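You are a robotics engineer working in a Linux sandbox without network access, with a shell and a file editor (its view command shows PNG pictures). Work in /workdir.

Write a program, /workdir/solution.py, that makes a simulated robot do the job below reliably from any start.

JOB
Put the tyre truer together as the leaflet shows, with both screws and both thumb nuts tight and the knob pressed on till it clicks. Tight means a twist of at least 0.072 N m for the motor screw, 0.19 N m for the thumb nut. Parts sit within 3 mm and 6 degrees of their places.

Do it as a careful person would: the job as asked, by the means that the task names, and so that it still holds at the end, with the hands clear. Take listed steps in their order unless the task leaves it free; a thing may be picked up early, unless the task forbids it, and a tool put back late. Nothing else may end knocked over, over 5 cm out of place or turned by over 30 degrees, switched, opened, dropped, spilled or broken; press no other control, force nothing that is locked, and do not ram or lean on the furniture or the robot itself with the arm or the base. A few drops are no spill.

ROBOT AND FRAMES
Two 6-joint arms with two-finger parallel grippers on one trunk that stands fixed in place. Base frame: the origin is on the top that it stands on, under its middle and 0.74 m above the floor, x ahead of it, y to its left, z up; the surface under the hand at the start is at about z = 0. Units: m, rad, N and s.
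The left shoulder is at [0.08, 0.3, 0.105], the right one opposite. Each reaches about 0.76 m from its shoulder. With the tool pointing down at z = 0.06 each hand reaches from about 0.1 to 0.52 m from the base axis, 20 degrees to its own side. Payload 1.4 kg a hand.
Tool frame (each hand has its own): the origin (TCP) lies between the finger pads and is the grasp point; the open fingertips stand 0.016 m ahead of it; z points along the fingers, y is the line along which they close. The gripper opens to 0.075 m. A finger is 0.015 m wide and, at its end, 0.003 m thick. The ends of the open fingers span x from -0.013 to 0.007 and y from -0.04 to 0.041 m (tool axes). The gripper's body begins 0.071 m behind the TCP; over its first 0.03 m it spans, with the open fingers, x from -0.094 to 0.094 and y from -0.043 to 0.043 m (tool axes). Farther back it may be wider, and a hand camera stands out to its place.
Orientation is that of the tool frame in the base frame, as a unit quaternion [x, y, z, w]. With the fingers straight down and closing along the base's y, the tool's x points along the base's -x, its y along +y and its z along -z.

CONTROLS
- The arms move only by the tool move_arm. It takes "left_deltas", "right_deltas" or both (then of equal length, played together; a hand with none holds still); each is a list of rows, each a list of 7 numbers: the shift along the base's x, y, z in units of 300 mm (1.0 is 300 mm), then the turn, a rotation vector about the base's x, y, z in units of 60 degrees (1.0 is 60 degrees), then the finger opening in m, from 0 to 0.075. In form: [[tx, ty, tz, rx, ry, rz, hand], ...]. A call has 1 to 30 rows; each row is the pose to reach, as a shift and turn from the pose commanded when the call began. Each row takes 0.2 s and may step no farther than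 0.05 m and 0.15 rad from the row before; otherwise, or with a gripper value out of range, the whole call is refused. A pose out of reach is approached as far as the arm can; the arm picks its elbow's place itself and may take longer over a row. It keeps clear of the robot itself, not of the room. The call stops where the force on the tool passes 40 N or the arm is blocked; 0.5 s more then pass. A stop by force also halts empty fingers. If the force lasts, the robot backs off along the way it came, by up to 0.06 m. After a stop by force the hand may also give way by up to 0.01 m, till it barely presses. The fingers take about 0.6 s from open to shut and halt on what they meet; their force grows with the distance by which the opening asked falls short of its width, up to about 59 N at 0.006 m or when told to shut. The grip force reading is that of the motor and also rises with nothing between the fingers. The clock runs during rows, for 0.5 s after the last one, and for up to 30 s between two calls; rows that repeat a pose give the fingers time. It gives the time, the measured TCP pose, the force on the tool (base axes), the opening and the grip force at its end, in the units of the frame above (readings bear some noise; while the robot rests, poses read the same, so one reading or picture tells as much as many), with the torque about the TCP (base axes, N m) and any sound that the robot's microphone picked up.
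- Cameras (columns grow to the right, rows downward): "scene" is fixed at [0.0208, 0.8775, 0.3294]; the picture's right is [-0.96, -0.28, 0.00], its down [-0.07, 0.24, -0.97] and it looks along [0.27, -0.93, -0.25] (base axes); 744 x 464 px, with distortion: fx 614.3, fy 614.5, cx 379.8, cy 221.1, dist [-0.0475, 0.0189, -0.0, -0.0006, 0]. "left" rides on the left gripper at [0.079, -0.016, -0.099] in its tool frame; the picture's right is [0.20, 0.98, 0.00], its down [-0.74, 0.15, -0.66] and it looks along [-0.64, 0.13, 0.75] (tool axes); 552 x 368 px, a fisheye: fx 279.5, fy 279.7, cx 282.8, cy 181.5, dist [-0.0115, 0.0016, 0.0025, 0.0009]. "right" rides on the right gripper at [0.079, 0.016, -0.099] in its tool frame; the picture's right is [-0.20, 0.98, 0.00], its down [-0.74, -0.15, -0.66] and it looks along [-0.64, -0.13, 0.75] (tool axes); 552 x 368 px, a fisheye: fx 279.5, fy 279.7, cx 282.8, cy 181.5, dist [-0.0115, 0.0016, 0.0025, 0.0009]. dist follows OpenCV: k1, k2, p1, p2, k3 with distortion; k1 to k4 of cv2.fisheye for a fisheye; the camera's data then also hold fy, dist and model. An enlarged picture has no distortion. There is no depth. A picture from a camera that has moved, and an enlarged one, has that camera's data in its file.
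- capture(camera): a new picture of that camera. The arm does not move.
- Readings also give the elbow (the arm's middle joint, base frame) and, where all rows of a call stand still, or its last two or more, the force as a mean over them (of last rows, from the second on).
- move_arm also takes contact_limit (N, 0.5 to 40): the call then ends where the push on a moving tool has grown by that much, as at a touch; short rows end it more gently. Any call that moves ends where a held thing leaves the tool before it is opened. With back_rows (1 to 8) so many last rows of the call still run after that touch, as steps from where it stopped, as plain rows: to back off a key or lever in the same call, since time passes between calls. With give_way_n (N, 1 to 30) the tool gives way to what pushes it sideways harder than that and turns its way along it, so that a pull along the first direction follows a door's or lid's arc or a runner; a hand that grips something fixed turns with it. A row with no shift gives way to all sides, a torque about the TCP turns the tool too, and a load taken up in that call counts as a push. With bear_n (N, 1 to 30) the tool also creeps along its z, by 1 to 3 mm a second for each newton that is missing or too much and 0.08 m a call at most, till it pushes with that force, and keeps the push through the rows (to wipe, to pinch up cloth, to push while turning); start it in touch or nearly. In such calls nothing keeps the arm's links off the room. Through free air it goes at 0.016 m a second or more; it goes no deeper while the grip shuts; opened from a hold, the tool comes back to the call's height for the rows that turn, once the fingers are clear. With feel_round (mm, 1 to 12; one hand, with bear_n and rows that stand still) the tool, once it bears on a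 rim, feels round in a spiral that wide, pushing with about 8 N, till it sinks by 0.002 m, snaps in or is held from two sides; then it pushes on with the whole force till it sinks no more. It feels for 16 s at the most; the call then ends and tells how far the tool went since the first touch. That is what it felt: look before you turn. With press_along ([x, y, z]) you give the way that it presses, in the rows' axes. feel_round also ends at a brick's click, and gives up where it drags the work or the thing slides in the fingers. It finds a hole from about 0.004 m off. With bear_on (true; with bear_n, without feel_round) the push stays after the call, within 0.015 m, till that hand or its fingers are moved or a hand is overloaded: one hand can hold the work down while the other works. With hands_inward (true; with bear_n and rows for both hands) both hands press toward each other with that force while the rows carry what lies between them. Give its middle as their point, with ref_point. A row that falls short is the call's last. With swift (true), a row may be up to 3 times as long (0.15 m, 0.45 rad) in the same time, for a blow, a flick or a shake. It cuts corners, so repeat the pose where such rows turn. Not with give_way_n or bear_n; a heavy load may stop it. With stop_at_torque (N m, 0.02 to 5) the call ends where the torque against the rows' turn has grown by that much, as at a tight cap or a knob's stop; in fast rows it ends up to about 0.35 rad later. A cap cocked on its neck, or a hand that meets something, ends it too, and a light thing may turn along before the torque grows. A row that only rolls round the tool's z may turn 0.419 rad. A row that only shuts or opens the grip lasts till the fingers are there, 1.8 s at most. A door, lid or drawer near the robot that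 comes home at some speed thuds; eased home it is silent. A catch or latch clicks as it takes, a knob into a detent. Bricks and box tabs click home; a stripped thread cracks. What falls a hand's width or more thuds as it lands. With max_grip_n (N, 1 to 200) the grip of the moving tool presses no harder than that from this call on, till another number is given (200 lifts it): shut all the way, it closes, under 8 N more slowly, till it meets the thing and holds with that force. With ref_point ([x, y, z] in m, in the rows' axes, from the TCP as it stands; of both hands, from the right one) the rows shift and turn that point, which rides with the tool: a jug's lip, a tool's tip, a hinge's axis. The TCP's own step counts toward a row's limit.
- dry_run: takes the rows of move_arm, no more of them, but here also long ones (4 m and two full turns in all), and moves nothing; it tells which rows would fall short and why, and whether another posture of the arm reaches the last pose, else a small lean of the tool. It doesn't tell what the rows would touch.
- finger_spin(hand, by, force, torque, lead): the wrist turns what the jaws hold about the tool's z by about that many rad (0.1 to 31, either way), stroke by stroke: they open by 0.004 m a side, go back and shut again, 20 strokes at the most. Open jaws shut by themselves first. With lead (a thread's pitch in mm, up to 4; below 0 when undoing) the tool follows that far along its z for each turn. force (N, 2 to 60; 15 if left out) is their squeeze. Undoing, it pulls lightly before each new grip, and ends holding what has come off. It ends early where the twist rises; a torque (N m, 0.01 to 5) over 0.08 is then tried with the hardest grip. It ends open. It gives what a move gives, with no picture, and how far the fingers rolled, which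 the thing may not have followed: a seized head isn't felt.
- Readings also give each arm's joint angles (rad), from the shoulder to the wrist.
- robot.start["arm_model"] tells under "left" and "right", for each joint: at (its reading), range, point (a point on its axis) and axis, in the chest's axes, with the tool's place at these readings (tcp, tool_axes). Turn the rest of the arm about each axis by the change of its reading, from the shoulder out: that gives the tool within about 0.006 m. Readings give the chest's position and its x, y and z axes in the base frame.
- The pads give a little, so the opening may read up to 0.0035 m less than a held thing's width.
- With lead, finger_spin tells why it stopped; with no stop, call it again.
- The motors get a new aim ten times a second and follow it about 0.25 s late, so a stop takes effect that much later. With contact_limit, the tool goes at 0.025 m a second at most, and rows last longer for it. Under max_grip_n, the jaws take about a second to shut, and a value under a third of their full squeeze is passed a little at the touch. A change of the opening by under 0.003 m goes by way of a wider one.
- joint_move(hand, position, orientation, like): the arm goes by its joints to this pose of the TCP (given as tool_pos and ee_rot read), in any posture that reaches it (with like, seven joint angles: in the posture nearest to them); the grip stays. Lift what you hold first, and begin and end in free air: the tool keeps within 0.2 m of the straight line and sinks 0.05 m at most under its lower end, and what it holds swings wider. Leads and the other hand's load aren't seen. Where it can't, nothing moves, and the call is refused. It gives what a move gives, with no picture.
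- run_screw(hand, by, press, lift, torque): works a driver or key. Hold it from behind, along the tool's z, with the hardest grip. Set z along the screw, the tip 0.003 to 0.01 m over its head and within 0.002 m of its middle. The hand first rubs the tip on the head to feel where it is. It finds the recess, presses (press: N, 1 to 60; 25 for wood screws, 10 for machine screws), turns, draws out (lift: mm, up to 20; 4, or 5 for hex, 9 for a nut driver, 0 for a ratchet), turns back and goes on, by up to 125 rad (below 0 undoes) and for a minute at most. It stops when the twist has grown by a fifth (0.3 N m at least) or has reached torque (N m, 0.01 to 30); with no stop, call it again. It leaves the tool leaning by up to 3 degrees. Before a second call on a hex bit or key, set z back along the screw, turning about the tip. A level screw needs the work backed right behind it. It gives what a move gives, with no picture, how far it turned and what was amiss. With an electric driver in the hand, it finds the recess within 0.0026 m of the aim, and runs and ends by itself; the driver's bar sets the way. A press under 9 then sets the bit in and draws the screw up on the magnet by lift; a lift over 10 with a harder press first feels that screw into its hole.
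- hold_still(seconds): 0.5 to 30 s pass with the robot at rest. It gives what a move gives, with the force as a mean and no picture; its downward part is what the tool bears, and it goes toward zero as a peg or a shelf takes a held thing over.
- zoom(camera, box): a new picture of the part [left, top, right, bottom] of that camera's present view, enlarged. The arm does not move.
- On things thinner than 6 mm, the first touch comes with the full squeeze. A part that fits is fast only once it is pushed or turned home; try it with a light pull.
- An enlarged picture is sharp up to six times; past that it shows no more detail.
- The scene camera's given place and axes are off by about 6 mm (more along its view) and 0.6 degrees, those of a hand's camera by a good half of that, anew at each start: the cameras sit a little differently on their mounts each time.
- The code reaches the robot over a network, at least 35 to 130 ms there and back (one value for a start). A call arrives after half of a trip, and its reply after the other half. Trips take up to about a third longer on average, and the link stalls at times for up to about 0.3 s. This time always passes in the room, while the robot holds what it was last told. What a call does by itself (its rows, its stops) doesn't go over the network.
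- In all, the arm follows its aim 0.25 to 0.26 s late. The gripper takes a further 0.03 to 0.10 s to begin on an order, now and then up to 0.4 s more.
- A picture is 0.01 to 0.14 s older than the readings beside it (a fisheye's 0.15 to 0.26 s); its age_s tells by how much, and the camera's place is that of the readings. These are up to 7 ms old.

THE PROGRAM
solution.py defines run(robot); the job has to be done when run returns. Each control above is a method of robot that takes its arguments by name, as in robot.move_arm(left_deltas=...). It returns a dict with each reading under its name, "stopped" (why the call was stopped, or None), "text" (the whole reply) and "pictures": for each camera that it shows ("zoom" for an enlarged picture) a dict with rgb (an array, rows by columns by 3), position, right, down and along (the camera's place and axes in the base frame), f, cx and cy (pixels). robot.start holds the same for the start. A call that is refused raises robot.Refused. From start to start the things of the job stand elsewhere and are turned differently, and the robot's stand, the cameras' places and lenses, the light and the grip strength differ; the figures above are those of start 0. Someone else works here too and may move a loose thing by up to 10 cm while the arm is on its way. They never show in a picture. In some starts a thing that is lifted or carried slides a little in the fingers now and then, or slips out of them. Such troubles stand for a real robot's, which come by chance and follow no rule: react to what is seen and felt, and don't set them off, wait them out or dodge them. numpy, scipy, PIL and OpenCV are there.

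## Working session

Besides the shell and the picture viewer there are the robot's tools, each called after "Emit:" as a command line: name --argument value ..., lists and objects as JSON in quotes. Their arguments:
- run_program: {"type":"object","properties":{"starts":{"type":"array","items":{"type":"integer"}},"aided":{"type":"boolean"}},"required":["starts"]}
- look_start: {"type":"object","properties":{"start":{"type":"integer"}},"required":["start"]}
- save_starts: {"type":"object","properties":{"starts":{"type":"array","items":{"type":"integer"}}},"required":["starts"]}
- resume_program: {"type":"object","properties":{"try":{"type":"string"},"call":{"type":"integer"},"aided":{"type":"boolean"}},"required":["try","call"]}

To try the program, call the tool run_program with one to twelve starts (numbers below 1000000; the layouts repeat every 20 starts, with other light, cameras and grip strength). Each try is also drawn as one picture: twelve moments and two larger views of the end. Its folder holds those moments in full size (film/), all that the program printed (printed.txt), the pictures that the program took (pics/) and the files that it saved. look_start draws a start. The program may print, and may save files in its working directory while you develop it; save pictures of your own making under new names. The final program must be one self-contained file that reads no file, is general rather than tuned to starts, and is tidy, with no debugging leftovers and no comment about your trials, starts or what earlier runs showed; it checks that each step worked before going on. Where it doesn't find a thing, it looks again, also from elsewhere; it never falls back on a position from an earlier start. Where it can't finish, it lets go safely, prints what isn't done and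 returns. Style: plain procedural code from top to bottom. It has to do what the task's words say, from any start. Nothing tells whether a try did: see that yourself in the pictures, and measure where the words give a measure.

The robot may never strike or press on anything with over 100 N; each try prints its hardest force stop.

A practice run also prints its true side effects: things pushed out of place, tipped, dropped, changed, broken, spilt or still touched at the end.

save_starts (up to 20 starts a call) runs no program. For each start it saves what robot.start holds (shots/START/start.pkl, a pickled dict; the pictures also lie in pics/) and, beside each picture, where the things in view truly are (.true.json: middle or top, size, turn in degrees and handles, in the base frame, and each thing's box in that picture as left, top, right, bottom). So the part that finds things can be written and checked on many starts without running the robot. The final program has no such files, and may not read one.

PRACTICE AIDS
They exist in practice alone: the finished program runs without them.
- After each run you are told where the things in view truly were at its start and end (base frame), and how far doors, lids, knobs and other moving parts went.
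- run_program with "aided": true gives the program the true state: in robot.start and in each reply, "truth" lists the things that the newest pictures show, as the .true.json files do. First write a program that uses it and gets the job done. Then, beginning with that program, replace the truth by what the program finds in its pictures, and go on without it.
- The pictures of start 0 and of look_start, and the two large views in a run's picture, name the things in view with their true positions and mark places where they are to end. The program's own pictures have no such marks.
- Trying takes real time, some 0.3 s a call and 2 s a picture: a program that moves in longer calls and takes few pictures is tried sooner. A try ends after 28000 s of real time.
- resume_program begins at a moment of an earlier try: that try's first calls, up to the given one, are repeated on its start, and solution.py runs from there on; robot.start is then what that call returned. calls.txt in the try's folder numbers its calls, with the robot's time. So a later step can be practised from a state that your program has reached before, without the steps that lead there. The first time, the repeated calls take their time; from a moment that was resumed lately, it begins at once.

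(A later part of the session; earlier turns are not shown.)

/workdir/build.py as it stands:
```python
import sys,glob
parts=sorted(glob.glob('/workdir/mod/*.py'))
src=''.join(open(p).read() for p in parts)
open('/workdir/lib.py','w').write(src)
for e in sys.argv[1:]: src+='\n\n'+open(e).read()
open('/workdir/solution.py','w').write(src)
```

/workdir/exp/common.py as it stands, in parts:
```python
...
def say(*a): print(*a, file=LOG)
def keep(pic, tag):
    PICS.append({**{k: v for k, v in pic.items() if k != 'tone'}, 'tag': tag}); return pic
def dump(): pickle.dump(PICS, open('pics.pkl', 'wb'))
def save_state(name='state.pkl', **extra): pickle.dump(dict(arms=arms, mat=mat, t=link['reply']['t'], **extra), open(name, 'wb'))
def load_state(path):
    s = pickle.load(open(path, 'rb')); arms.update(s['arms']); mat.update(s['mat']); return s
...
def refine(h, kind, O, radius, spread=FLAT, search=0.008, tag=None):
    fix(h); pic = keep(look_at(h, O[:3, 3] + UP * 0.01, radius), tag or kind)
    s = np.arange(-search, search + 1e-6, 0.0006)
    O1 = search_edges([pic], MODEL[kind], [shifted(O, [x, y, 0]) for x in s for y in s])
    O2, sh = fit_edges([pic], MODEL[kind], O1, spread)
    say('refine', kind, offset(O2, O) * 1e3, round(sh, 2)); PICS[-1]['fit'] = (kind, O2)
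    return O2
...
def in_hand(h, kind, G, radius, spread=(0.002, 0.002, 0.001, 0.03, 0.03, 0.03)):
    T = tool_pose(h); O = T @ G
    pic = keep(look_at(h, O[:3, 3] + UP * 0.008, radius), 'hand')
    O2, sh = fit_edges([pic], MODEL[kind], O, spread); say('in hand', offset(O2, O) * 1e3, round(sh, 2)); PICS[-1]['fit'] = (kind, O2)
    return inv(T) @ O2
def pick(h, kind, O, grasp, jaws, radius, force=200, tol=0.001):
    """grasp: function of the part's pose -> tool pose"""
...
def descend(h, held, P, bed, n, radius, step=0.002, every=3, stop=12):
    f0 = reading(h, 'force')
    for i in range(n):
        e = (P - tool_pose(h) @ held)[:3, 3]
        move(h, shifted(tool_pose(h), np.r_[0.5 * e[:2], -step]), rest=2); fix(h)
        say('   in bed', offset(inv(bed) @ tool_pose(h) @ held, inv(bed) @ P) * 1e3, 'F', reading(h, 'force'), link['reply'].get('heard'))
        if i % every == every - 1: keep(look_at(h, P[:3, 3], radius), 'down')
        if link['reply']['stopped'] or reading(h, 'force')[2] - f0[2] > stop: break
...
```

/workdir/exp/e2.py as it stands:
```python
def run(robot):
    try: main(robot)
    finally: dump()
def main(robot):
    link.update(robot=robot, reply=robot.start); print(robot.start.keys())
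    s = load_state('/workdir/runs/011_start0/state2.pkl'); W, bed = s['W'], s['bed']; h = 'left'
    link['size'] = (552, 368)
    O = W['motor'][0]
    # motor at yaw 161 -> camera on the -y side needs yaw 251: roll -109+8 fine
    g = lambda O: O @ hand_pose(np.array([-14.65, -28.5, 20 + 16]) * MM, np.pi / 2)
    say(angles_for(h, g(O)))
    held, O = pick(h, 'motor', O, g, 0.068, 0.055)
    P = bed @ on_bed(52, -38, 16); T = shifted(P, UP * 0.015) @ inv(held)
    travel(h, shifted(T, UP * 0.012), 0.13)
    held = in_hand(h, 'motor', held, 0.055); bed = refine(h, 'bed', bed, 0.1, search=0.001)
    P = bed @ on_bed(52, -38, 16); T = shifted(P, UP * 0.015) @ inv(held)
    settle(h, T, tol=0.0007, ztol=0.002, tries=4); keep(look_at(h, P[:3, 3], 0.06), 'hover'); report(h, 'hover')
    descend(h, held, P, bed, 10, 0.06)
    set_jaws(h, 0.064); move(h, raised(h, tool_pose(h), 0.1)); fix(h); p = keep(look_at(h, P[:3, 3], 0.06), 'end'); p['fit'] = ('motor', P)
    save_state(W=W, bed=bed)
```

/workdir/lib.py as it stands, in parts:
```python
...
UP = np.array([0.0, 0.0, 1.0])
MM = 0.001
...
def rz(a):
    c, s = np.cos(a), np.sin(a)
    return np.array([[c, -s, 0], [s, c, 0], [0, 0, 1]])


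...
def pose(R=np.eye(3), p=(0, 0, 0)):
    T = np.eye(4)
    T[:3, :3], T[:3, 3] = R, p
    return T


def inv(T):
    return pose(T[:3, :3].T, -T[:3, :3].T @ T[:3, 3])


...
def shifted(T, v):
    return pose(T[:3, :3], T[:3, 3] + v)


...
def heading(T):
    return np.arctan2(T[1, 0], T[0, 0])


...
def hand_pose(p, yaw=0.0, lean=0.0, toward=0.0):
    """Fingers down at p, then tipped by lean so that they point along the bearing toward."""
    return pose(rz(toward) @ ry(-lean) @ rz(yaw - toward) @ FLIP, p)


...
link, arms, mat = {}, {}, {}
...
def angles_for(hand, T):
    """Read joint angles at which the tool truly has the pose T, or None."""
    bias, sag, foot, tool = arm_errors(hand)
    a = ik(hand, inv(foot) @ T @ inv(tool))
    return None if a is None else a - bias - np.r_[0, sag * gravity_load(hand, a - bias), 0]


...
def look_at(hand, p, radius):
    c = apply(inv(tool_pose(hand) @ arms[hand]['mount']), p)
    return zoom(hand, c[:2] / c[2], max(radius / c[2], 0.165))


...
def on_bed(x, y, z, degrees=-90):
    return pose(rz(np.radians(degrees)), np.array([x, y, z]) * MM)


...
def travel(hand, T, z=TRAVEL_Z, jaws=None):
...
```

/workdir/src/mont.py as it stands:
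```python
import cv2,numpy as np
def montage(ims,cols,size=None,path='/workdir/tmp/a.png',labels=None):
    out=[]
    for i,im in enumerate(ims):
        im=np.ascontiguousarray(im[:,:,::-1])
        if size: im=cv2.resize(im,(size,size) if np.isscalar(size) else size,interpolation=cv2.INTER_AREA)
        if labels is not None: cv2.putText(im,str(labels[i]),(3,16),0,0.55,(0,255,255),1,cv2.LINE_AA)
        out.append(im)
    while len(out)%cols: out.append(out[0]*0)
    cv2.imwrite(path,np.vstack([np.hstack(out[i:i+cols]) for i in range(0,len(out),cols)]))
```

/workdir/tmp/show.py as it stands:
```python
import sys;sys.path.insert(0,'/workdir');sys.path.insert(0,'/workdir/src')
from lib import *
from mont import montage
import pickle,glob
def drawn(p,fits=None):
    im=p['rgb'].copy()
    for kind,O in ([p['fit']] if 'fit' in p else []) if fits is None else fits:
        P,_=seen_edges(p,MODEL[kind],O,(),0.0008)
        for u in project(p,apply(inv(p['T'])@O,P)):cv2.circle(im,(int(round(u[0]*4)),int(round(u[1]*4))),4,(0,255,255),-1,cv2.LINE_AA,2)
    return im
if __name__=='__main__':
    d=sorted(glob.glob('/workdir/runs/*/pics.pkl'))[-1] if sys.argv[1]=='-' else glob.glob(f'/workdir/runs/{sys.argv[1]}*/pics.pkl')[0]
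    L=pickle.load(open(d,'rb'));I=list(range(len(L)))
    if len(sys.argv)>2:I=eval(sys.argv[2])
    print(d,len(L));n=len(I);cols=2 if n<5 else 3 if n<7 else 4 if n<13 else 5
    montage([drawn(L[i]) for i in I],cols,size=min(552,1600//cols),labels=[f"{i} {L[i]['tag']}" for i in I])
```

Emit:
resume_program --try "011_start0" --call 73 --aided true

```text
start 0: the program crashed; ended at 98 s after 14 calls; force stops 0; side effects: truer motor is still touched; picture: runs/013_start0/film.png
truly, at the start (base frame, m): truer motor middle [0.389, 0.254, 0.027], turned 161.0 degrees; wheel spindle middle [0.475, -0.292, 0.021], turned -177.0 degrees; spindle clamp middle [0.195, 0.158, 0.013], turned 172.0 degrees; abrasive block middle [0.274, -0.212, 0.025], turned -9.0 degrees; motor screw middle [0.464, 0.151, 0.014], turned 57.0 degrees; motor screw middle [0.291, 0.353, 0.014], turned 135.0 degrees; thumb nut middle [0.357, -0.308, 0.013], turned -19.0 degrees; thumb nut middle [0.458, -0.184, 0.013], turned -9.0 degrees; speed knob middle [0.255, 0.203, 0.014], turned -146.0 degrees; stubby screwdriver middle [0.389, 0.371, 0.054], turned 76.0 degrees; truer bed middle [0.378, 0.075, 0.043], turned -90.0 degrees; truer work board middle [0.37, 0.075, 0.02], turned -90.0 degrees; truer leaflet middle [0.645, 0.058, 0.133], turned -91.0 degrees
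truly, at the end (base frame, m): truer motor middle [0.413, 0.044, 0.075], turned -90.0 degrees; wheel spindle middle [0.475, -0.296, 0.021], turned -177.0 degrees; spindle clamp middle [0.195, 0.158, 0.013], turned 172.0 degrees; abrasive block middle [0.274, -0.212, 0.025], turned -9.0 degrees; motor screw middle [0.464, 0.151, 0.014], turned 57.0 degrees; motor screw middle [0.291, 0.353, 0.014], turned 135.0 degrees; thumb nut middle [0.357, -0.308, 0.013], turned -18.0 degrees; thumb nut middle [0.458, -0.184, 0.013], turned -9.0 degrees; speed knob middle [0.417, 0.132, 0.05], turned -146.0 degrees; truer bed middle [0.378, 0.075, 0.043], turned -90.0 degrees; truer work board middle [0.37, 0.075, 0.02], turned -90.0 degrees; truer leaflet middle [0.645, 0.058, 0.133], turned -91.0 degrees; stubby screwdriver middle [0.389, 0.371, 0.054], turned 75.0 degrees
dict_keys(['stopped', 'text', 't', 'left_tool_pos', 'left_ee_rot', 'left_force', 'left_wrist_torque', 'left_finger_gap', 'left_finger_force', 'left_joint angles', 'left_elbow', 'right_tool_pos', 'right_ee_rot', 'right_force', 'right_wrist_torque', 'right_finger_gap', 'right_finger_force', 'right_joint angles', 'right_elbow', 'chest position', 'chest axes', '5.18 times; it has an f, cx and cy of its own', 'truth', 'pictures', 'arm_model'])
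Traceback (most recent call last):
  File "solution.py", line 840, in run
    try: main(robot)
         ~~~~^^^^^^^
  File "solution.py", line 852, in main
    travel(h, shifted(T, UP * 0.012), 0.13)
    ~~~~~~^^^^^^^^^^^^^^^^^^^^^^^^^^^^^^^^^
  File "solution.py", line 733, in travel
    raise Trouble('the arm was stopped on its way')
<run_path>.Trouble: the arm was stopped on its way
```

```bash
cd /workdir; cat $(ls -d runs/* | tail -1)/log.txt | sed 's/\], \[/\n/g'
```

```text
[-0.21  0.35  0.19 -0.47 -0.06 -1.65]
refine motor [ 0.05  0.23  0.    0.    0.   -2.84] 0.85
  settle True [ -1.47  -2.72  -0.74   1.72  -1.89 -12.82]
  settle True [ 0.21  0.57 -0.12 -1.72  0.05  0.64]
grasp t 90.2 stop None p [405.85 263.13  41.06] F [ 2.7 -1.8  2.1] gap 52.6 59.4 {}
in hand [ 0.11  0.16  0.63 -5.31 -1.14  0.48] 0.89
lift t 91.6 stop None p [401.86 263.39  53.06] F [-1.2  0.5 -3.4] gap 52.6 58.5 {}
in hand [ 0.05  0.01  0.2  -2.84  0.25 -0.35] 0.89
CUT None {'left hand out of reach, approached as far as the arm can': 'row 30 (row 30: joint 4 at its end (1 is at the shoulder); short by 0.003 m and 0.035 rad)'} aim [-0.53  0.88 -0.85  0.02 -0.05  0.57] read [-0.53  0.82 -0.75 -0.04 -0.06  0.57]
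path [[-0.209, 0.324, 0.083, -0.323, -0.054, -1.653, 0.396, 0.264, 0.071
-0.209, 0.315, 0.019, -0.249, -0.054, -1.653, 0.396, 0.264, 0.091
-0.209, 0.311, -0.053, -0.174, -0.054, -1.653, 0.396, 0.264, 0.11
-0.209, 0.313, -0.131, -0.097, -0.054, -1.653, 0.396, 0.264, 0.129
-0.223, 0.33, -0.158, -0.096, -0.054, -1.557, 0.397, 0.259, 0.13
-0.237, 0.347, -0.184, -0.094, -0.054, -1.46, 0.398, 0.254, 0.131
-0.251, 0.364, -0.21, -0.093, -0.055, -1.363, 0.399, 0.248, 0.132
-0.265, 0.381, -0.237, -0.091, -0.055, -1.266, 0.4, 0.242, 0.133
-0.278, 0.398, -0.263, -0.09, -0.056, -1.17, 0.4, 0.235, 0.133
-0.292, 0.415, -0.289, -0.089, -0.056, -1.073, 0.401, 0.228, 0.134
-0.306, 0.432, -0.316, -0.087, -0.056, -0.976, 0.401, 0.221, 0.134
-0.32, 0.449, -0.342, -0.086, -0.057, -0.88, 0.401, 0.213, 0.135
-0.334, 0.466, -0.368, -0.084, -0.057, -0.783, 0.401, 0.204, 0.135
-0.348, 0.483, -0.395, -0.083, -0.058, -0.686, 0.401, 0.196, 0.135
-0.361, 0.5, -0.421, -0.081, -0.058, -0.59, 0.402, 0.187, 0.135
-0.375, 0.517, -0.448, -0.08, -0.059, -0.493, 0.402, 0.177, 0.135
-0.389, 0.535, -0.474, -0.078, -0.059, -0.396, 0.402, 0.168, 0.135
-0.403, 0.552, -0.501, -0.077, -0.059, -0.299, 0.402, 0.158, 0.135
-0.417, 0.569, -0.527, -0.075, -0.06, -0.203, 0.402, 0.147, 0.135
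-0.43, 0.586, -0.554, -0.074, -0.06, -0.106, 0.402, 0.137, 0.135
-0.444, 0.603, -0.58, -0.072, -0.061, -0.009, 0.402, 0.126, 0.135
-0.458, 0.62, -0.607, -0.07, -0.061, 0.087, 0.403, 0.115, 0.134
-0.472, 0.638, -0.633, -0.069, -0.061, 0.184, 0.403, 0.104, 0.134
-0.486, 0.655, -0.66, -0.067, -0.062, 0.281, 0.404, 0.093, 0.134
-0.499, 0.672, -0.687, -0.066, -0.062, 0.377, 0.404, 0.082, 0.133
-0.513, 0.69, -0.714, -0.064, -0.063, 0.474, 0.405, 0.07, 0.133
-0.527, 0.707, -0.741, -0.062, -0.063, 0.571, 0.406, 0.059, 0.133
-0.528, 0.728, -0.713, -0.081, -0.061, 0.571, 0.406, 0.059, 0.118
-0.529, 0.753, -0.693, -0.096, -0.059, 0.572, 0.406, 0.059, 0.103
-0.531, 0.879, -0.847, 0.022, -0.052, 0.574, 0.406, 0.059, 0.089
-0.531, 0.879, -0.847, 0.022, -0.052, 0.574, 0.406, 0.059, 0.089]]
```

```bash
cd /workdir; cat >> exp/common.py <<'E'
def grip_at(tip, yaw, lean):
    """Tool pose in a part's axes with the middle of the fingertips at tip (mm)."""
    return hand_pose(np.array(tip) * MM, yaw, lean, yaw) @ pose(p=[0, 0, -0.0155])
E
sed -i 's/g = lambda O: O @ hand_pose.*/g = lambda O: O @ grip_at([-14.65, -27.5, 20], np.pi \/ 2, 0.22)/; s/; print(robot.start.keys())//' exp/e2.py; python build.py exp/common.py exp/e2.py
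```

```text
(no output)
```

Emit:
resume_program --try "011_start0" --call 73 --aided true

```text
start 0: the program ran to its end; ended at 120 s after 48 calls; force stops 0; side effects: none; picture: runs/014_start0/film.png
truly, at the start (base frame, m): truer motor middle [0.389, 0.254, 0.027], turned 161.0 degrees; wheel spindle middle [0.475, -0.292, 0.021], turned -177.0 degrees; spindle clamp middle [0.195, 0.158, 0.013], turned 172.0 degrees; abrasive block middle [0.274, -0.212, 0.025], turned -9.0 degrees; motor screw middle [0.464, 0.151, 0.014], turned 57.0 degrees; motor screw middle [0.291, 0.353, 0.014], turned 135.0 degrees; thumb nut middle [0.357, -0.308, 0.013], turned -19.0 degrees; thumb nut middle [0.458, -0.184, 0.013], turned -9.0 degrees; speed knob middle [0.255, 0.203, 0.014], turned -146.0 degrees; stubby screwdriver middle [0.389, 0.371, 0.054], turned 76.0 degrees; truer bed middle [0.378, 0.075, 0.043], turned -90.0 degrees; truer work board middle [0.37, 0.075, 0.02], turned -90.0 degrees; truer leaflet middle [0.645, 0.058, 0.133], turned -91.0 degrees
truly, at the end (base frame, m): truer motor middle [0.411, 0.041, 0.043], turned -90.0 degrees; wheel spindle middle [0.475, -0.296, 0.021], turned -177.0 degrees; spindle clamp middle [0.195, 0.158, 0.013], turned 172.0 degrees; abrasive block middle [0.274, -0.212, 0.025], turned -9.0 degrees; motor screw middle [0.464, 0.151, 0.014], turned 57.0 degrees; motor screw middle [0.291, 0.353, 0.014], turned 135.0 degrees; thumb nut middle [0.357, -0.308, 0.013], turned -18.0 degrees; thumb nut middle [0.458, -0.184, 0.013], turned -9.0 degrees; speed knob middle [0.417, 0.132, 0.05], turned -146.0 degrees; truer bed middle [0.378, 0.075, 0.043], turned -90.0 degrees; truer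 work board middle [0.37, 0.075, 0.02], turned -90.0 degrees; truer leaflet middle [0.645, 0.058, 0.133], turned -91.0 degrees; stubby screwdriver middle [0.389, 0.371, 0.054], turned 74.0 degrees
```

```bash
cd /workdir; cat $(ls -d runs/* | tail -1)/log.txt | sed 's/\], \[/\n/g'; tail -1 $(ls -d runs/* | tail -1)/calls.txt; python tmp/show.py -
```

```text
[-0.1   0.38  0.13 -0.39 -0.27 -1.76]
refine motor [ 0.27 -0.06  0.    0.    0.   -3.93] 0.83
  settle True [-0.21 -2.27  0.46  1.89  3.04 -4.49]
  settle True [ 0.29 -0.45 -0.15  0.98 -4.79 -1.24]
grasp t 90.3 stop None p [406.69 265.46  40.53] F [ 3.8 -1.   2.4] gap 52.6 59.4 {}
in hand [ -0.11   0.51   0.76 -11.45   1.06   0.35] 0.88
lift t 91.8 stop None p [403.7  265.68  52.5 ] F [ 1.3  0.3 -3.6] gap 52.6 58.5 {}
in hand [ 0.07  0.03  0.12 -1.15 -0.12  0.11] 0.86
in hand [-0.1   0.09 -0.33  2.81 11.    0.71] 0.82
refine bed [-0.06  0.08 -0.    0.   -0.   -1.22] 0.67
  settle True [ 0.01 -0.24 -1.05  1.64  1.22 -9.06]
hover t 102.5 stop None p [404.23  54.85  72.17] F [ 1.1 -1.7 -0.6] gap 52.3 58.7 {}
   in bed [ 1.17 -0.31 15.21 -2.97 -5.16  9.54] F [ 0.5 -0.6 -0.8] None
   in bed [ 0.09  0.37 12.97 -1.26 -2.55  9.03] F [ 0.2 -0.4  0.6] None
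   in bed [-0.09  0.5  10.15 -1.04 -1.32  9.11] F [ 1.9 -1.5 -1.1] None
   in bed [ 0.15  0.38  8.7  -2.56 -2.96  8.58] F [ 3.2 -2.1 -0.6] None
   in bed [-0.09  0.36  6.14 -1.4  -2.9   9.39] F [ 2.2 -1.3 -0.6] None
   in bed [ 0.16  0.04  5.33 -3.15 -4.66  8.26] F [ 0.9 -0.2 -0.8] None
   in bed [-0.32  0.39  3.28 -2.25 -3.    8.15] F [ 0.8  0.8 -0.4] None
   in bed [ 0.21 -0.05  2.84 -3.47 -5.3   8.16] F [1.  0.3 0.5] None
   in bed [ 0.01  0.06  1.06 -3.33 -5.06  8.25] F [ 1.7 -2.1  0.7] None
   in bed [-0.12  0.01  1.19 -4.34 -6.76  7.35] F [0.9 0.1 1.9] None
121 119.5 s zoom
/workdir/runs/014_start0/pics.pkl 10
```

View /workdir/tmp/a.png

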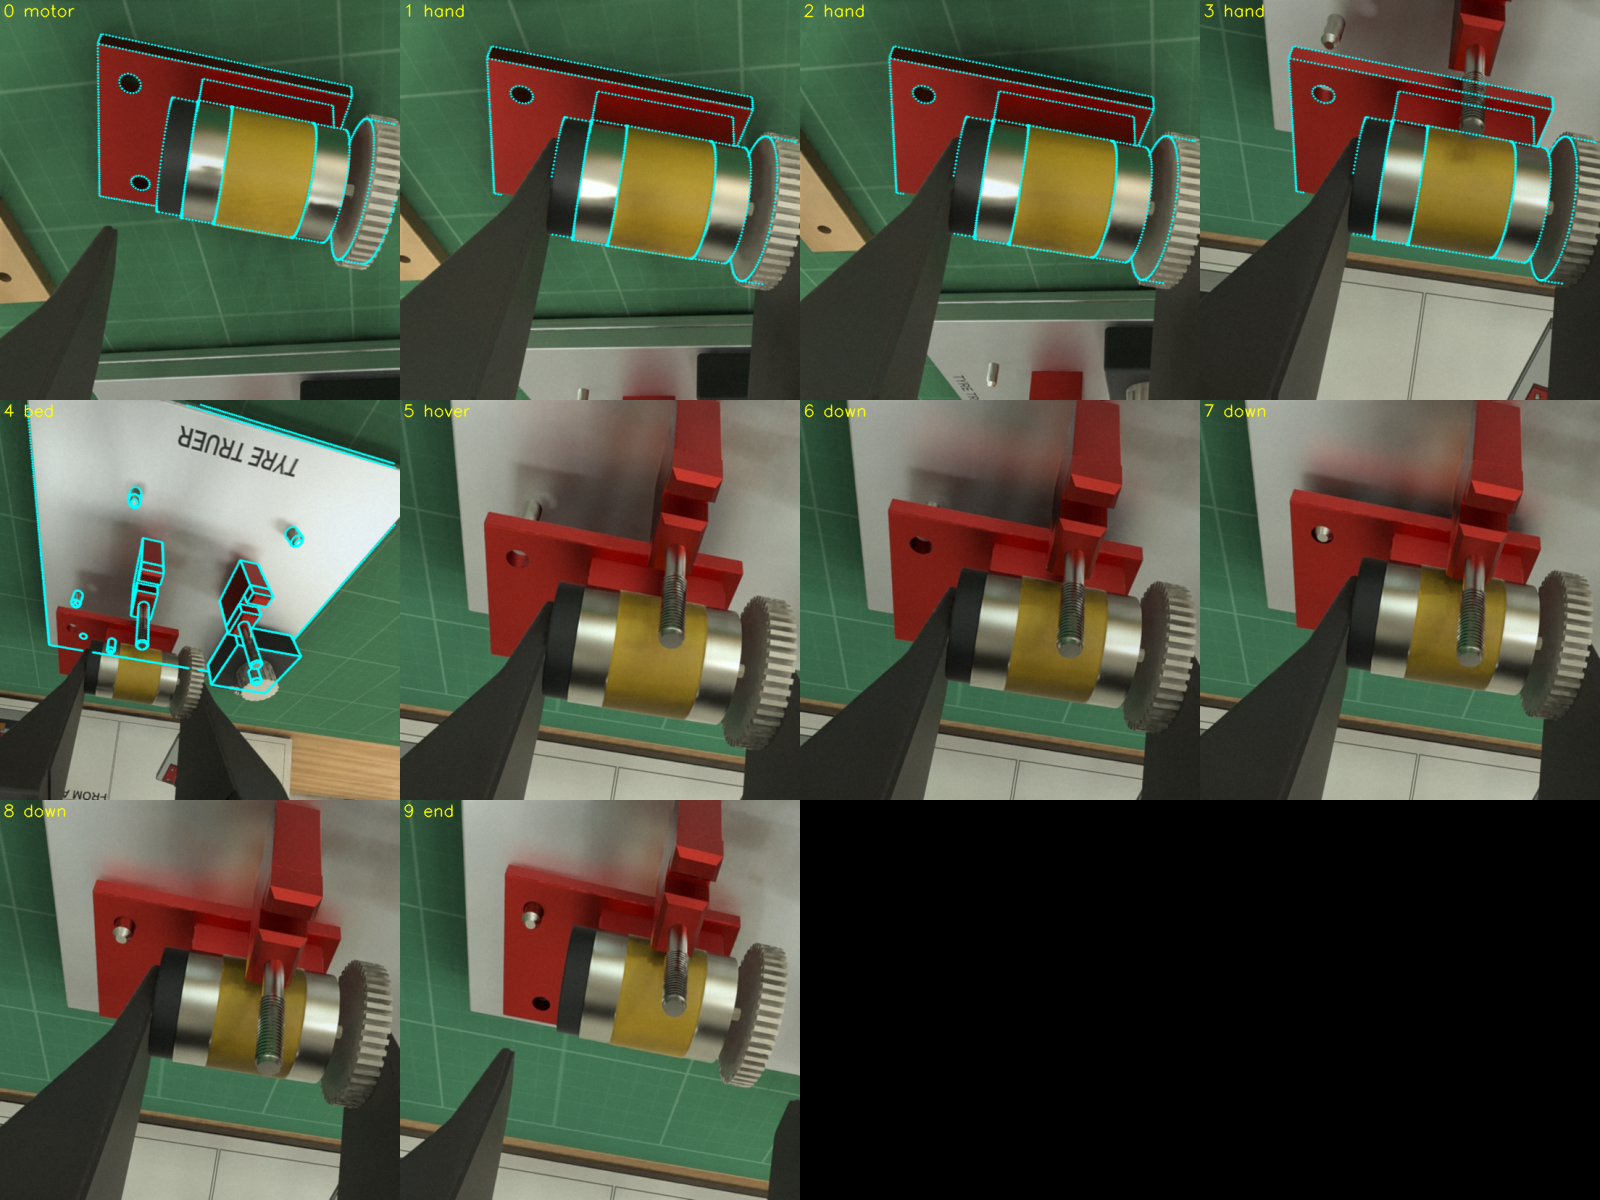

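```bash
cd /workdir; cat > exp/e3.py <<'E'
def run(robot):
    try: main(robot)
    finally: dump()
def main(robot):
    link.update(robot=robot, reply=robot.start)
    s = load_state('/workdir/runs/014_start0/state.pkl'); W, bed = s['W'], s['bed']; h = 'left'
    O = pose(rz(-0.3), W['screw'][0][:3, 3])
    g = lambda O: pose(rz(-0.9), O[:3, 3]) @ grip_at([0, 0, 7.5], 0, 0.0)
    say(angles_for(h, g(O)))
    held, O = pick(h, 'screw', O, g, 0.02, 0.02, force=30, tol=0.0006)
    held[:3, :3] = held[:3, :3] @ rz(-0.9 - heading(O))
    P = bed @ on_bed(52, -18, 16, 65); T = shifted(P, UP * 0.012) @ inv(held)
    say(angles_for(h, T))
    travel(h, shifted(T, UP * 0.008), 0.11)
    held = in_hand(h, 'screw', held, 0.02); bed = refine(h, 'bed', bed, 0.1, search=0.001)
    P = bed @ on_bed(52, -18, 16, 65)
    p = keep(look_at(h, P[:3, 3], 0.025), 'hover'); p['fit'] = ('motor', bed @ on_bed(52, -38, 16))
    descend(h, held, P, bed, 12, 0.02, every=2, stop=5)
    held = in_hand(h, 'screw', held, 0.02)
    save_state(W=W, bed=bed, held=held)
E
python build.py exp/common.py exp/e3.py
```

```text
(no output)
```

Emit:
resume_program --try "014_start0" --call 121 --aided true

```text
start 0: the program crashed; ended at 115 s after 1 calls; force stops 0; side effects: none; picture: runs/015_start0/film.png
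truly, at the start (base frame, m): truer motor middle [0.389, 0.254, 0.027], turned 161.0 degrees; wheel spindle middle [0.475, -0.292, 0.021], turned -177.0 degrees; spindle clamp middle [0.195, 0.158, 0.013], turned 172.0 degrees; abrasive block middle [0.274, -0.212, 0.025], turned -9.0 degrees; motor screw middle [0.464, 0.151, 0.014], turned 57.0 degrees; motor screw middle [0.291, 0.353, 0.014], turned 135.0 degrees; thumb nut middle [0.357, -0.308, 0.013], turned -19.0 degrees; thumb nut middle [0.458, -0.184, 0.013], turned -9.0 degrees; speed knob middle [0.255, 0.203, 0.014], turned -146.0 degrees; stubby screwdriver middle [0.389, 0.371, 0.054], turned 76.0 degrees; truer bed middle [0.378, 0.075, 0.043], turned -90.0 degrees; truer work board middle [0.37, 0.075, 0.02], turned -90.0 degrees; truer leaflet middle [0.645, 0.058, 0.133], turned -91.0 degrees
truly, at the end (base frame, m): truer motor middle [0.389, 0.255, 0.027], turned 158.0 degrees; wheel spindle middle [0.475, -0.296, 0.021], turned -177.0 degrees; spindle clamp middle [0.195, 0.158, 0.013], turned 172.0 degrees; abrasive block middle [0.274, -0.212, 0.025], turned -9.0 degrees; motor screw middle [0.464, 0.151, 0.014], turned 57.0 degrees; motor screw middle [0.291, 0.353, 0.014], turned 135.0 degrees; thumb nut middle [0.357, -0.308, 0.013], turned -18.0 degrees; thumb nut middle [0.458, -0.184, 0.013], turned -9.0 degrees; speed knob middle [0.417, 0.132, 0.05], turned -146.0 degrees; stubby screwdriver middle [0.389, 0.371, 0.054], turned 75.0 degrees; truer bed middle [0.378, 0.075, 0.043], turned -90.0 degrees; truer work board middle [0.37, 0.075, 0.02], turned -90.0 degrees; truer leaflet middle [0.645, 0.058, 0.133], turned -91.0 degrees
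Traceback (most recent call last):
  File "solution.py", line 843, in run
    try: main(robot)
         ~~~~^^^^^^^
  File "solution.py", line 851, in main
    held, O = pick(h, 'screw', O, g, 0.02, 0.02, force=30, tol=0.0006)
              ~~~~^^^^^^^^^^^^^^^^^^^^^^^^^^^^^^^^^^^^^^^^^^^^^^^^^^^^
  File "solution.py", line 811, in pick
    travel(h, shifted(grasp(O), UP * 0.035), jaws=jaws)
    ~~~~~~^^^^^^^^^^^^^^^^^^^^^^^^^^^^^^^^^^^^^^^^^^^^^
  File "solution.py", line 732, in travel
    if not play(hand, aims + aims[-1:], jaws):
           ~~~~^^^^^^^^^^^^^^^^^^^^^^^^^^^^^^
  File "solution.py", line 834, in play
    ok = _play(hand, aims, jaws, **options)
  File "solution.py", line 607, in play
    if not record(hand, link['robot'].move_arm(**{hand + '_deltas': rows}, **options)):
                        ~~~~~~~~~~~~~~~~~~~~~~^^^^^^^^^^^^^^^^^^^^^^^^^^^^^^^^^^^^^^^
Refused: row 1 steps farther than a row can; nothing moved
```

```bash
cd /workdir; cat > tmp/last.sh <<'E'
cd /workdir; d=$(ls -d runs/* | tail -1); cat $d/log.txt | sed 's/\], \[/\n/g' | tail -${1:-80}; tail -1 $d/calls.txt; python tmp/show.py - $2
E
sh tmp/last.sh
```

```text
[-0.37  0.91 -0.67 -0.18 -0.06 -0.49]
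121 115.3 s zoom
/workdir/runs/015_start0/pics.pkl 0Traceback (most recent call last):
  File "/workdir/tmp/show.py", line 16, in <module>
    montage([drawn(L[i]) for i in I],cols,size=min(552,1600//cols),labels=[f"{i} {L[i]['tag']}" for i in I])
    ~~~~~~~^^^^^^^^^^^^^^^^^^^^^^^^^^^^^^^^^^^^^^^^^^^^^^^^^^^^^^^^^^^^^^^^^^^^^^^^^^^^^^^^^^^^^^^^^^^^^^^^^
  File "/workdir/src/mont.py", line 10, in montage
    cv2.imwrite(path,np.vstack([np.hstack(out[i:i+cols]) for i in range(0,len(out),cols)]))
                     ~~~~~~~~~^^^^^^^^^^^^^^^^^^^^^^^^^^^^^^^^^^^^^^^^^^^^^^^^^^^^^^^^^^^^
    return _nx.concatenate(arrs, 0, dtype=dtype, casting=casting)
           ~~~~~~~~~~~~~~~^^^^^^^^^^^^^^^^^^^^^^^^^^^^^^^^^^^^^^^
ValueError: need at least one array to concatenate
```

View /workdir/tmp/a.png

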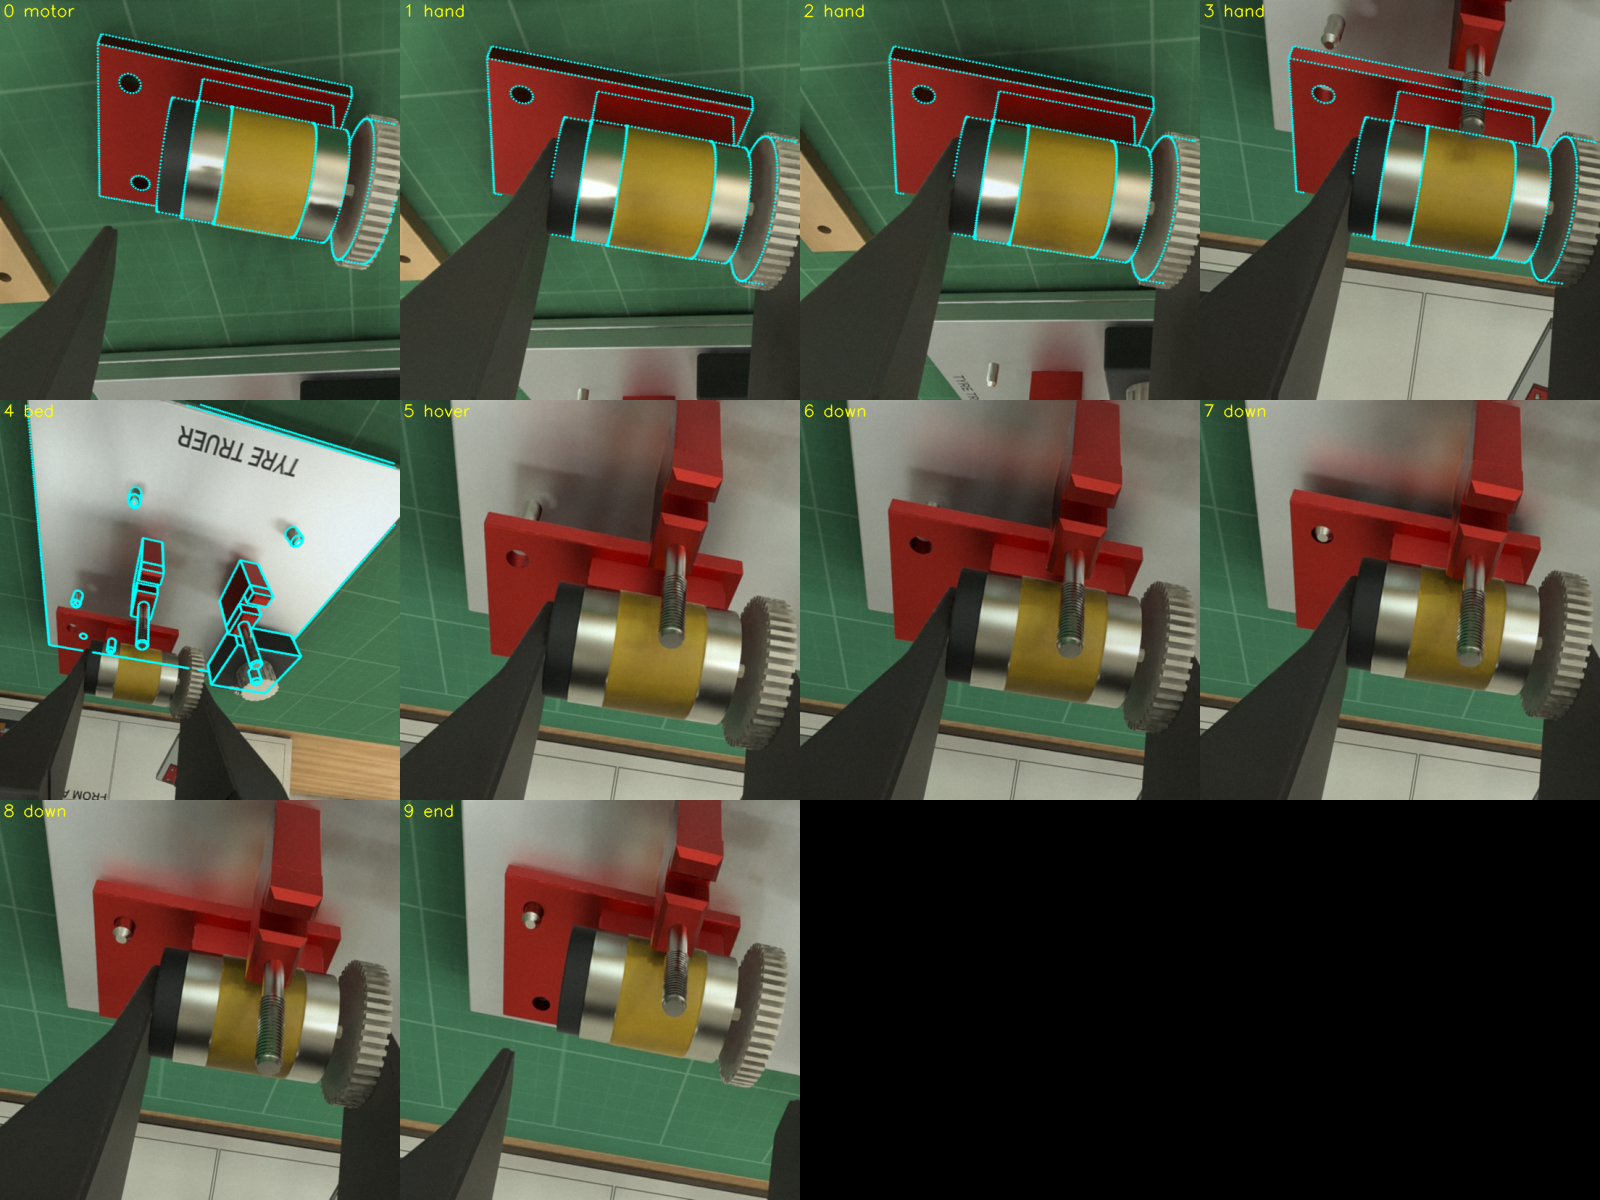

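View /workdir/runs/015_start0/film.png

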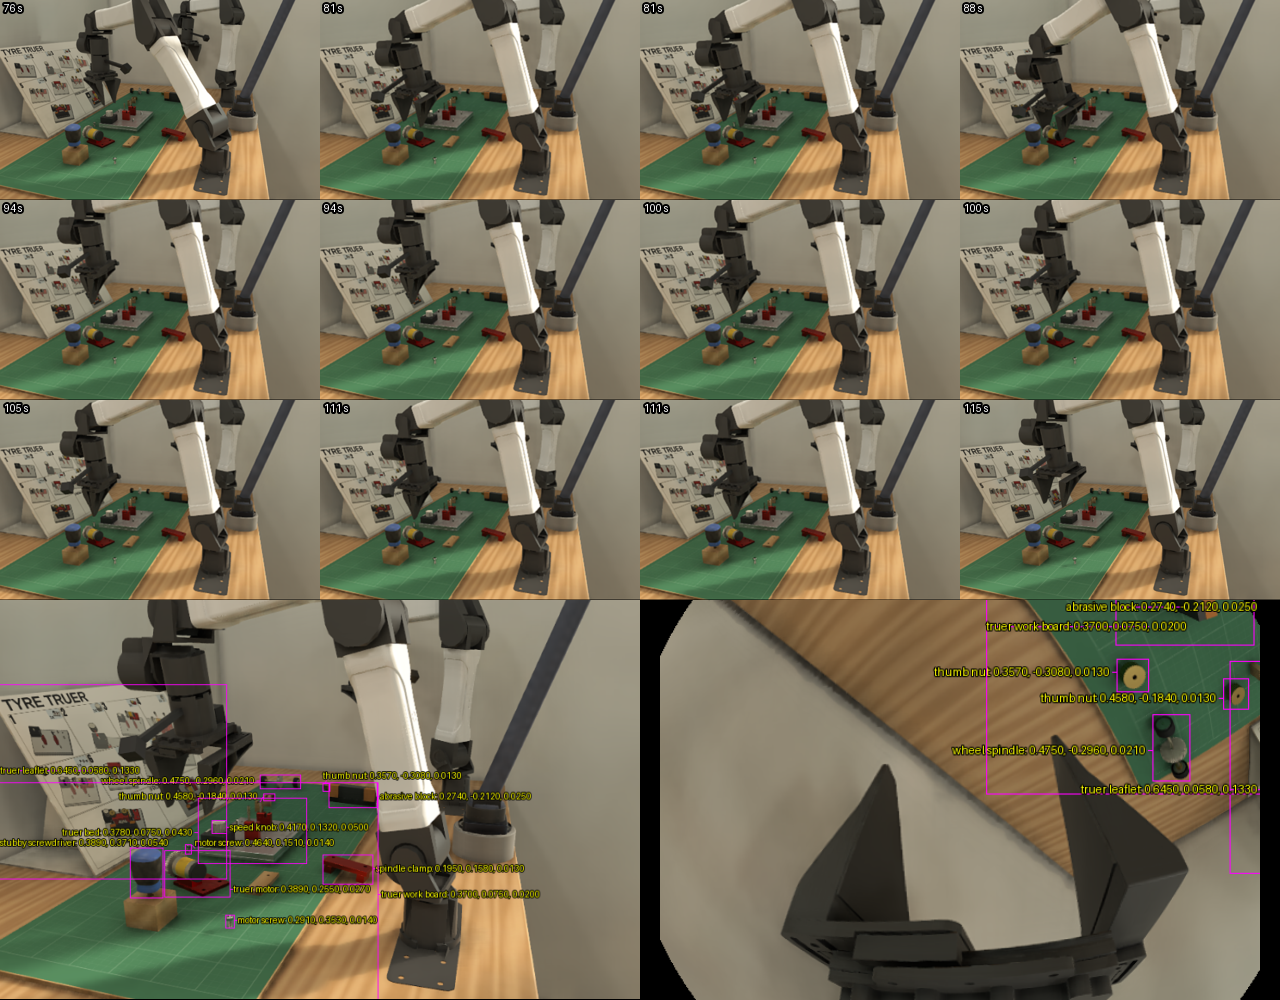

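```bash
cd /workdir; paste runs/014_start0/calls.txt runs/015_start0/calls.txt | sed -n 68,122p
```

```text
68 73.3 s move_arm	68 73.3 s move_arm
69 73.4 s zoom	69 73.4 s zoom
70 73.5 s zoom	70 73.5 s zoom
71 74.9 s move_arm	71 74.9 s move_arm
72 76.2 s move_arm	72 76.2 s move_arm
73 76.2 s zoom	73 76.2 s zoom
74 81.5 s move_arm	74 81.5 s move_arm
75 81.5 s zoom	75 81.5 s zoom
76 81.7 s zoom	76 81.7 s zoom
77 82.9 s move_arm	77 82.9 s move_arm
78 85.5 s move_arm	78 85.5 s move_arm
79 85.5 s zoom	79 85.5 s zoom
80 88.2 s move_arm	80 88.2 s move_arm
81 88.3 s zoom	81 88.3 s zoom
82 90.3 s move_arm	82 90.3 s move_arm
83 90.6 s zoom	83 90.6 s zoom
84 90.8 s zoom	84 90.8 s zoom
85 91.8 s move_arm	85 91.8 s move_arm
86 91.9 s zoom	86 91.9 s zoom
87 98.5 s move_arm	87 94.0 s move_arm
88 99.5 s move_arm	88 95.0 s move_arm
89 99.6 s zoom	89 95.1 s zoom
90 99.7 s zoom	90 95.2 s zoom
91 99.9 s zoom	91 95.4 s zoom
92 102.5 s move_arm	92 98.1 s move_arm
93 102.6 s zoom	93 98.2 s zoom
94 102.8 s zoom	94 98.4 s zoom
95 104.0 s move_arm	95 99.6 s move_arm
96 104.1 s zoom	96 99.7 s zoom
97 105.4 s move_arm	97 100.9 s move_arm
98 105.5 s zoom	98 101.0 s zoom
99 106.7 s move_arm	99 102.2 s move_arm
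100 106.8 s zoom	100 102.3 s zoom
101 106.9 s zoom	101 102.5 s zoom
102 108.1 s move_arm	102 103.7 s move_arm
103 108.2 s zoom	103 103.7 s zoom
104 109.7 s move_arm	104 105.2 s move_arm
105 109.8 s zoom	105 105.3 s zoom
106 111.1 s move_arm	106 106.6 s move_arm
107 111.1 s zoom	107 106.7 s zoom
108 111.3 s zoom	108 106.8 s zoom
109 112.5 s move_arm	109 108.0 s move_arm
110 112.6 s zoom	110 108.1 s zoom
111 113.8 s move_arm	111 109.4 s move_arm
112 113.9 s zoom	112 109.4 s zoom
113 115.2 s move_arm	113 110.7 s move_arm
114 115.2 s zoom	114 110.8 s zoom
115 115.4 s zoom	115 110.9 s zoom
116 116.6 s move_arm	116 112.1 s move_arm
117 116.7 s zoom	117 112.2 s zoom
118 118.1 s move_arm	118 113.8 s move_arm
119 119.3 s move_arm	119 115.0 s move_arm
120 119.4 s zoom	120 115.1 s zoom
121 119.5 s zoom	121 115.3 s zoom
```

Emit:
resume_program --try "014_start0" --call 120 --aided true

```text
start 0: the program ran to its end; ended at 161 s after 51 calls; force stops 0; side effects: truer screw0 is still touched; picture: runs/016_start0/film.png
truly, at the start (base frame, m): truer motor middle [0.389, 0.254, 0.027], turned 161.0 degrees; wheel spindle middle [0.475, -0.292, 0.021], turned -177.0 degrees; spindle clamp middle [0.195, 0.158, 0.013], turned 172.0 degrees; abrasive block middle [0.274, -0.212, 0.025], turned -9.0 degrees; motor screw middle [0.464, 0.151, 0.014], turned 57.0 degrees; motor screw middle [0.291, 0.353, 0.014], turned 135.0 degrees; thumb nut middle [0.357, -0.308, 0.013], turned -19.0 degrees; thumb nut middle [0.458, -0.184, 0.013], turned -9.0 degrees; speed knob middle [0.255, 0.203, 0.014], turned -146.0 degrees; stubby screwdriver middle [0.389, 0.371, 0.054], turned 76.0 degrees; truer bed middle [0.378, 0.075, 0.043], turned -90.0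 degrees; truer work board middle [0.37, 0.075, 0.02], turned -90.0 degrees; truer leaflet middle [0.645, 0.058, 0.133], turned -91.0 degrees
truly, at the end (base frame, m): truer motor middle [0.411, 0.041, 0.043], turned -90.0 degrees; wheel spindle middle [0.475, -0.296, 0.021], turned -177.0 degrees; spindle clamp middle [0.195, 0.158, 0.013], turned 172.0 degrees; abrasive block middle [0.274, -0.212, 0.025], turned -9.0 degrees; motor screw middle [0.43, 0.056, 0.031], turned 173.0 degrees; motor screw middle [0.291, 0.353, 0.014], turned 135.0 degrees; thumb nut middle [0.357, -0.308, 0.013], turned -18.0 degrees; thumb nut middle [0.458, -0.184, 0.013], turned -9.0 degrees; speed knob middle [0.417, 0.132, 0.05], turned -146.0 degrees; truer bed middle [0.378, 0.075, 0.043], turned -90.0 degrees; truer work board middle [0.37, 0.075, 0.02], turned -90.0 degrees; truer leaflet middle [0.645, 0.058, 0.133], turned -91.0 degrees; stubby screwdriver middle [0.388, 0.371, 0.054], turned 73.0 degrees
```

```bash
sh /workdir/tmp/last.sh
```

```text
[-0.37  0.91 -0.67 -0.18 -0.06 -0.49]
refine screw [ 0.91 -0.01  0.   -0.    0.   -0.01] 0.96
  settle True [ 0.02 -1.99 -2.09  3.16 -2.3  -6.28]
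  settle True [ 0.97 -0.44  2.46  2.22 -4.67 -4.27]
  settle True [ 0.23 -0.44 -0.21  0.8  -0.8   1.65]
grasp t 135.6 stop None p [468.68 154.1   28.  ] F [-0.7  0.9 -0.3] gap 7.7 45.8 {}
in hand [ 0.2  -0.25  0.09  2.21 -0.23 -0.  ] 0.96
lift t 136.8 stop None p [468.05 154.48  45.57] F [-2.7  0.4 -1.8] gap 7.7 46.5 {}
in hand [-0.02  0.01  0.05  0.21 -3.1  -0.01] 0.96
[-0.45  0.74 -0.47 -0.21 -0.04  1.62]
in hand [-0.01 -0.07  0.19  0.65 -6.75  0.05] 0.89
refine bed [-0.33 -0.   -0.   -0.   -0.    1.77] 0.76
   in bed [  0.57   0.09  21.68  -3.4  -19.97  -1.51] F [0.3 0.5 1.3] None
   in bed [  0.07   0.63  18.85  -0.75 -16.53  -0.9 ] F [ 1.2 -0.6  1. ] None
   in bed [  0.54   0.23  17.89  -2.5  -19.37  -1.6 ] F [0.2 0.5 0.8] None
   in bed [  1.42  -0.47  16.55  -3.74 -20.68  -1.17] F [ 0.8 -0.1  1.5] None
   in bed [  0.17   0.3   12.75  -1.65 -16.84  -1.63] F [ 0.9 -0.4  0.5] None
   in bed [  0.21   0.18  11.5   -2.03 -17.19  -1.7 ] F [ 0.6  0.1 -0.5] None
   in bed [  0.16   0.02   9.63  -2.02 -18.13  -2.12] F [ 0.9 -0.7  0.5] None
   in bed [ -0.74   0.31   6.94  -2.26 -17.3   -2.92] F [ 1.3 -0.4  1.2] None
   in bed [  0.27  -0.16   5.96  -3.14 -19.38  -1.99] F [-0.3 -1.1  1.7] None
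   in bed [ -0.62   0.12   4.07  -2.5  -18.91  -2.71] F [ 1.8 -0.2 -0.1] None
   in bed [  0.32  -0.29   3.01  -3.04 -19.7   -2.06] F [-0.3 -0.4  1.2] None
   in bed [  0.54  -0.54   1.58  -4.3  -21.11  -2.13] F [0.  0.4 1. ] None
in hand [-0.07  0.04  0.03  6.96  5.37  0.13] 0.85
171 161.2 s zoom
/workdir/runs/016_start0/pics.pkl 13
```

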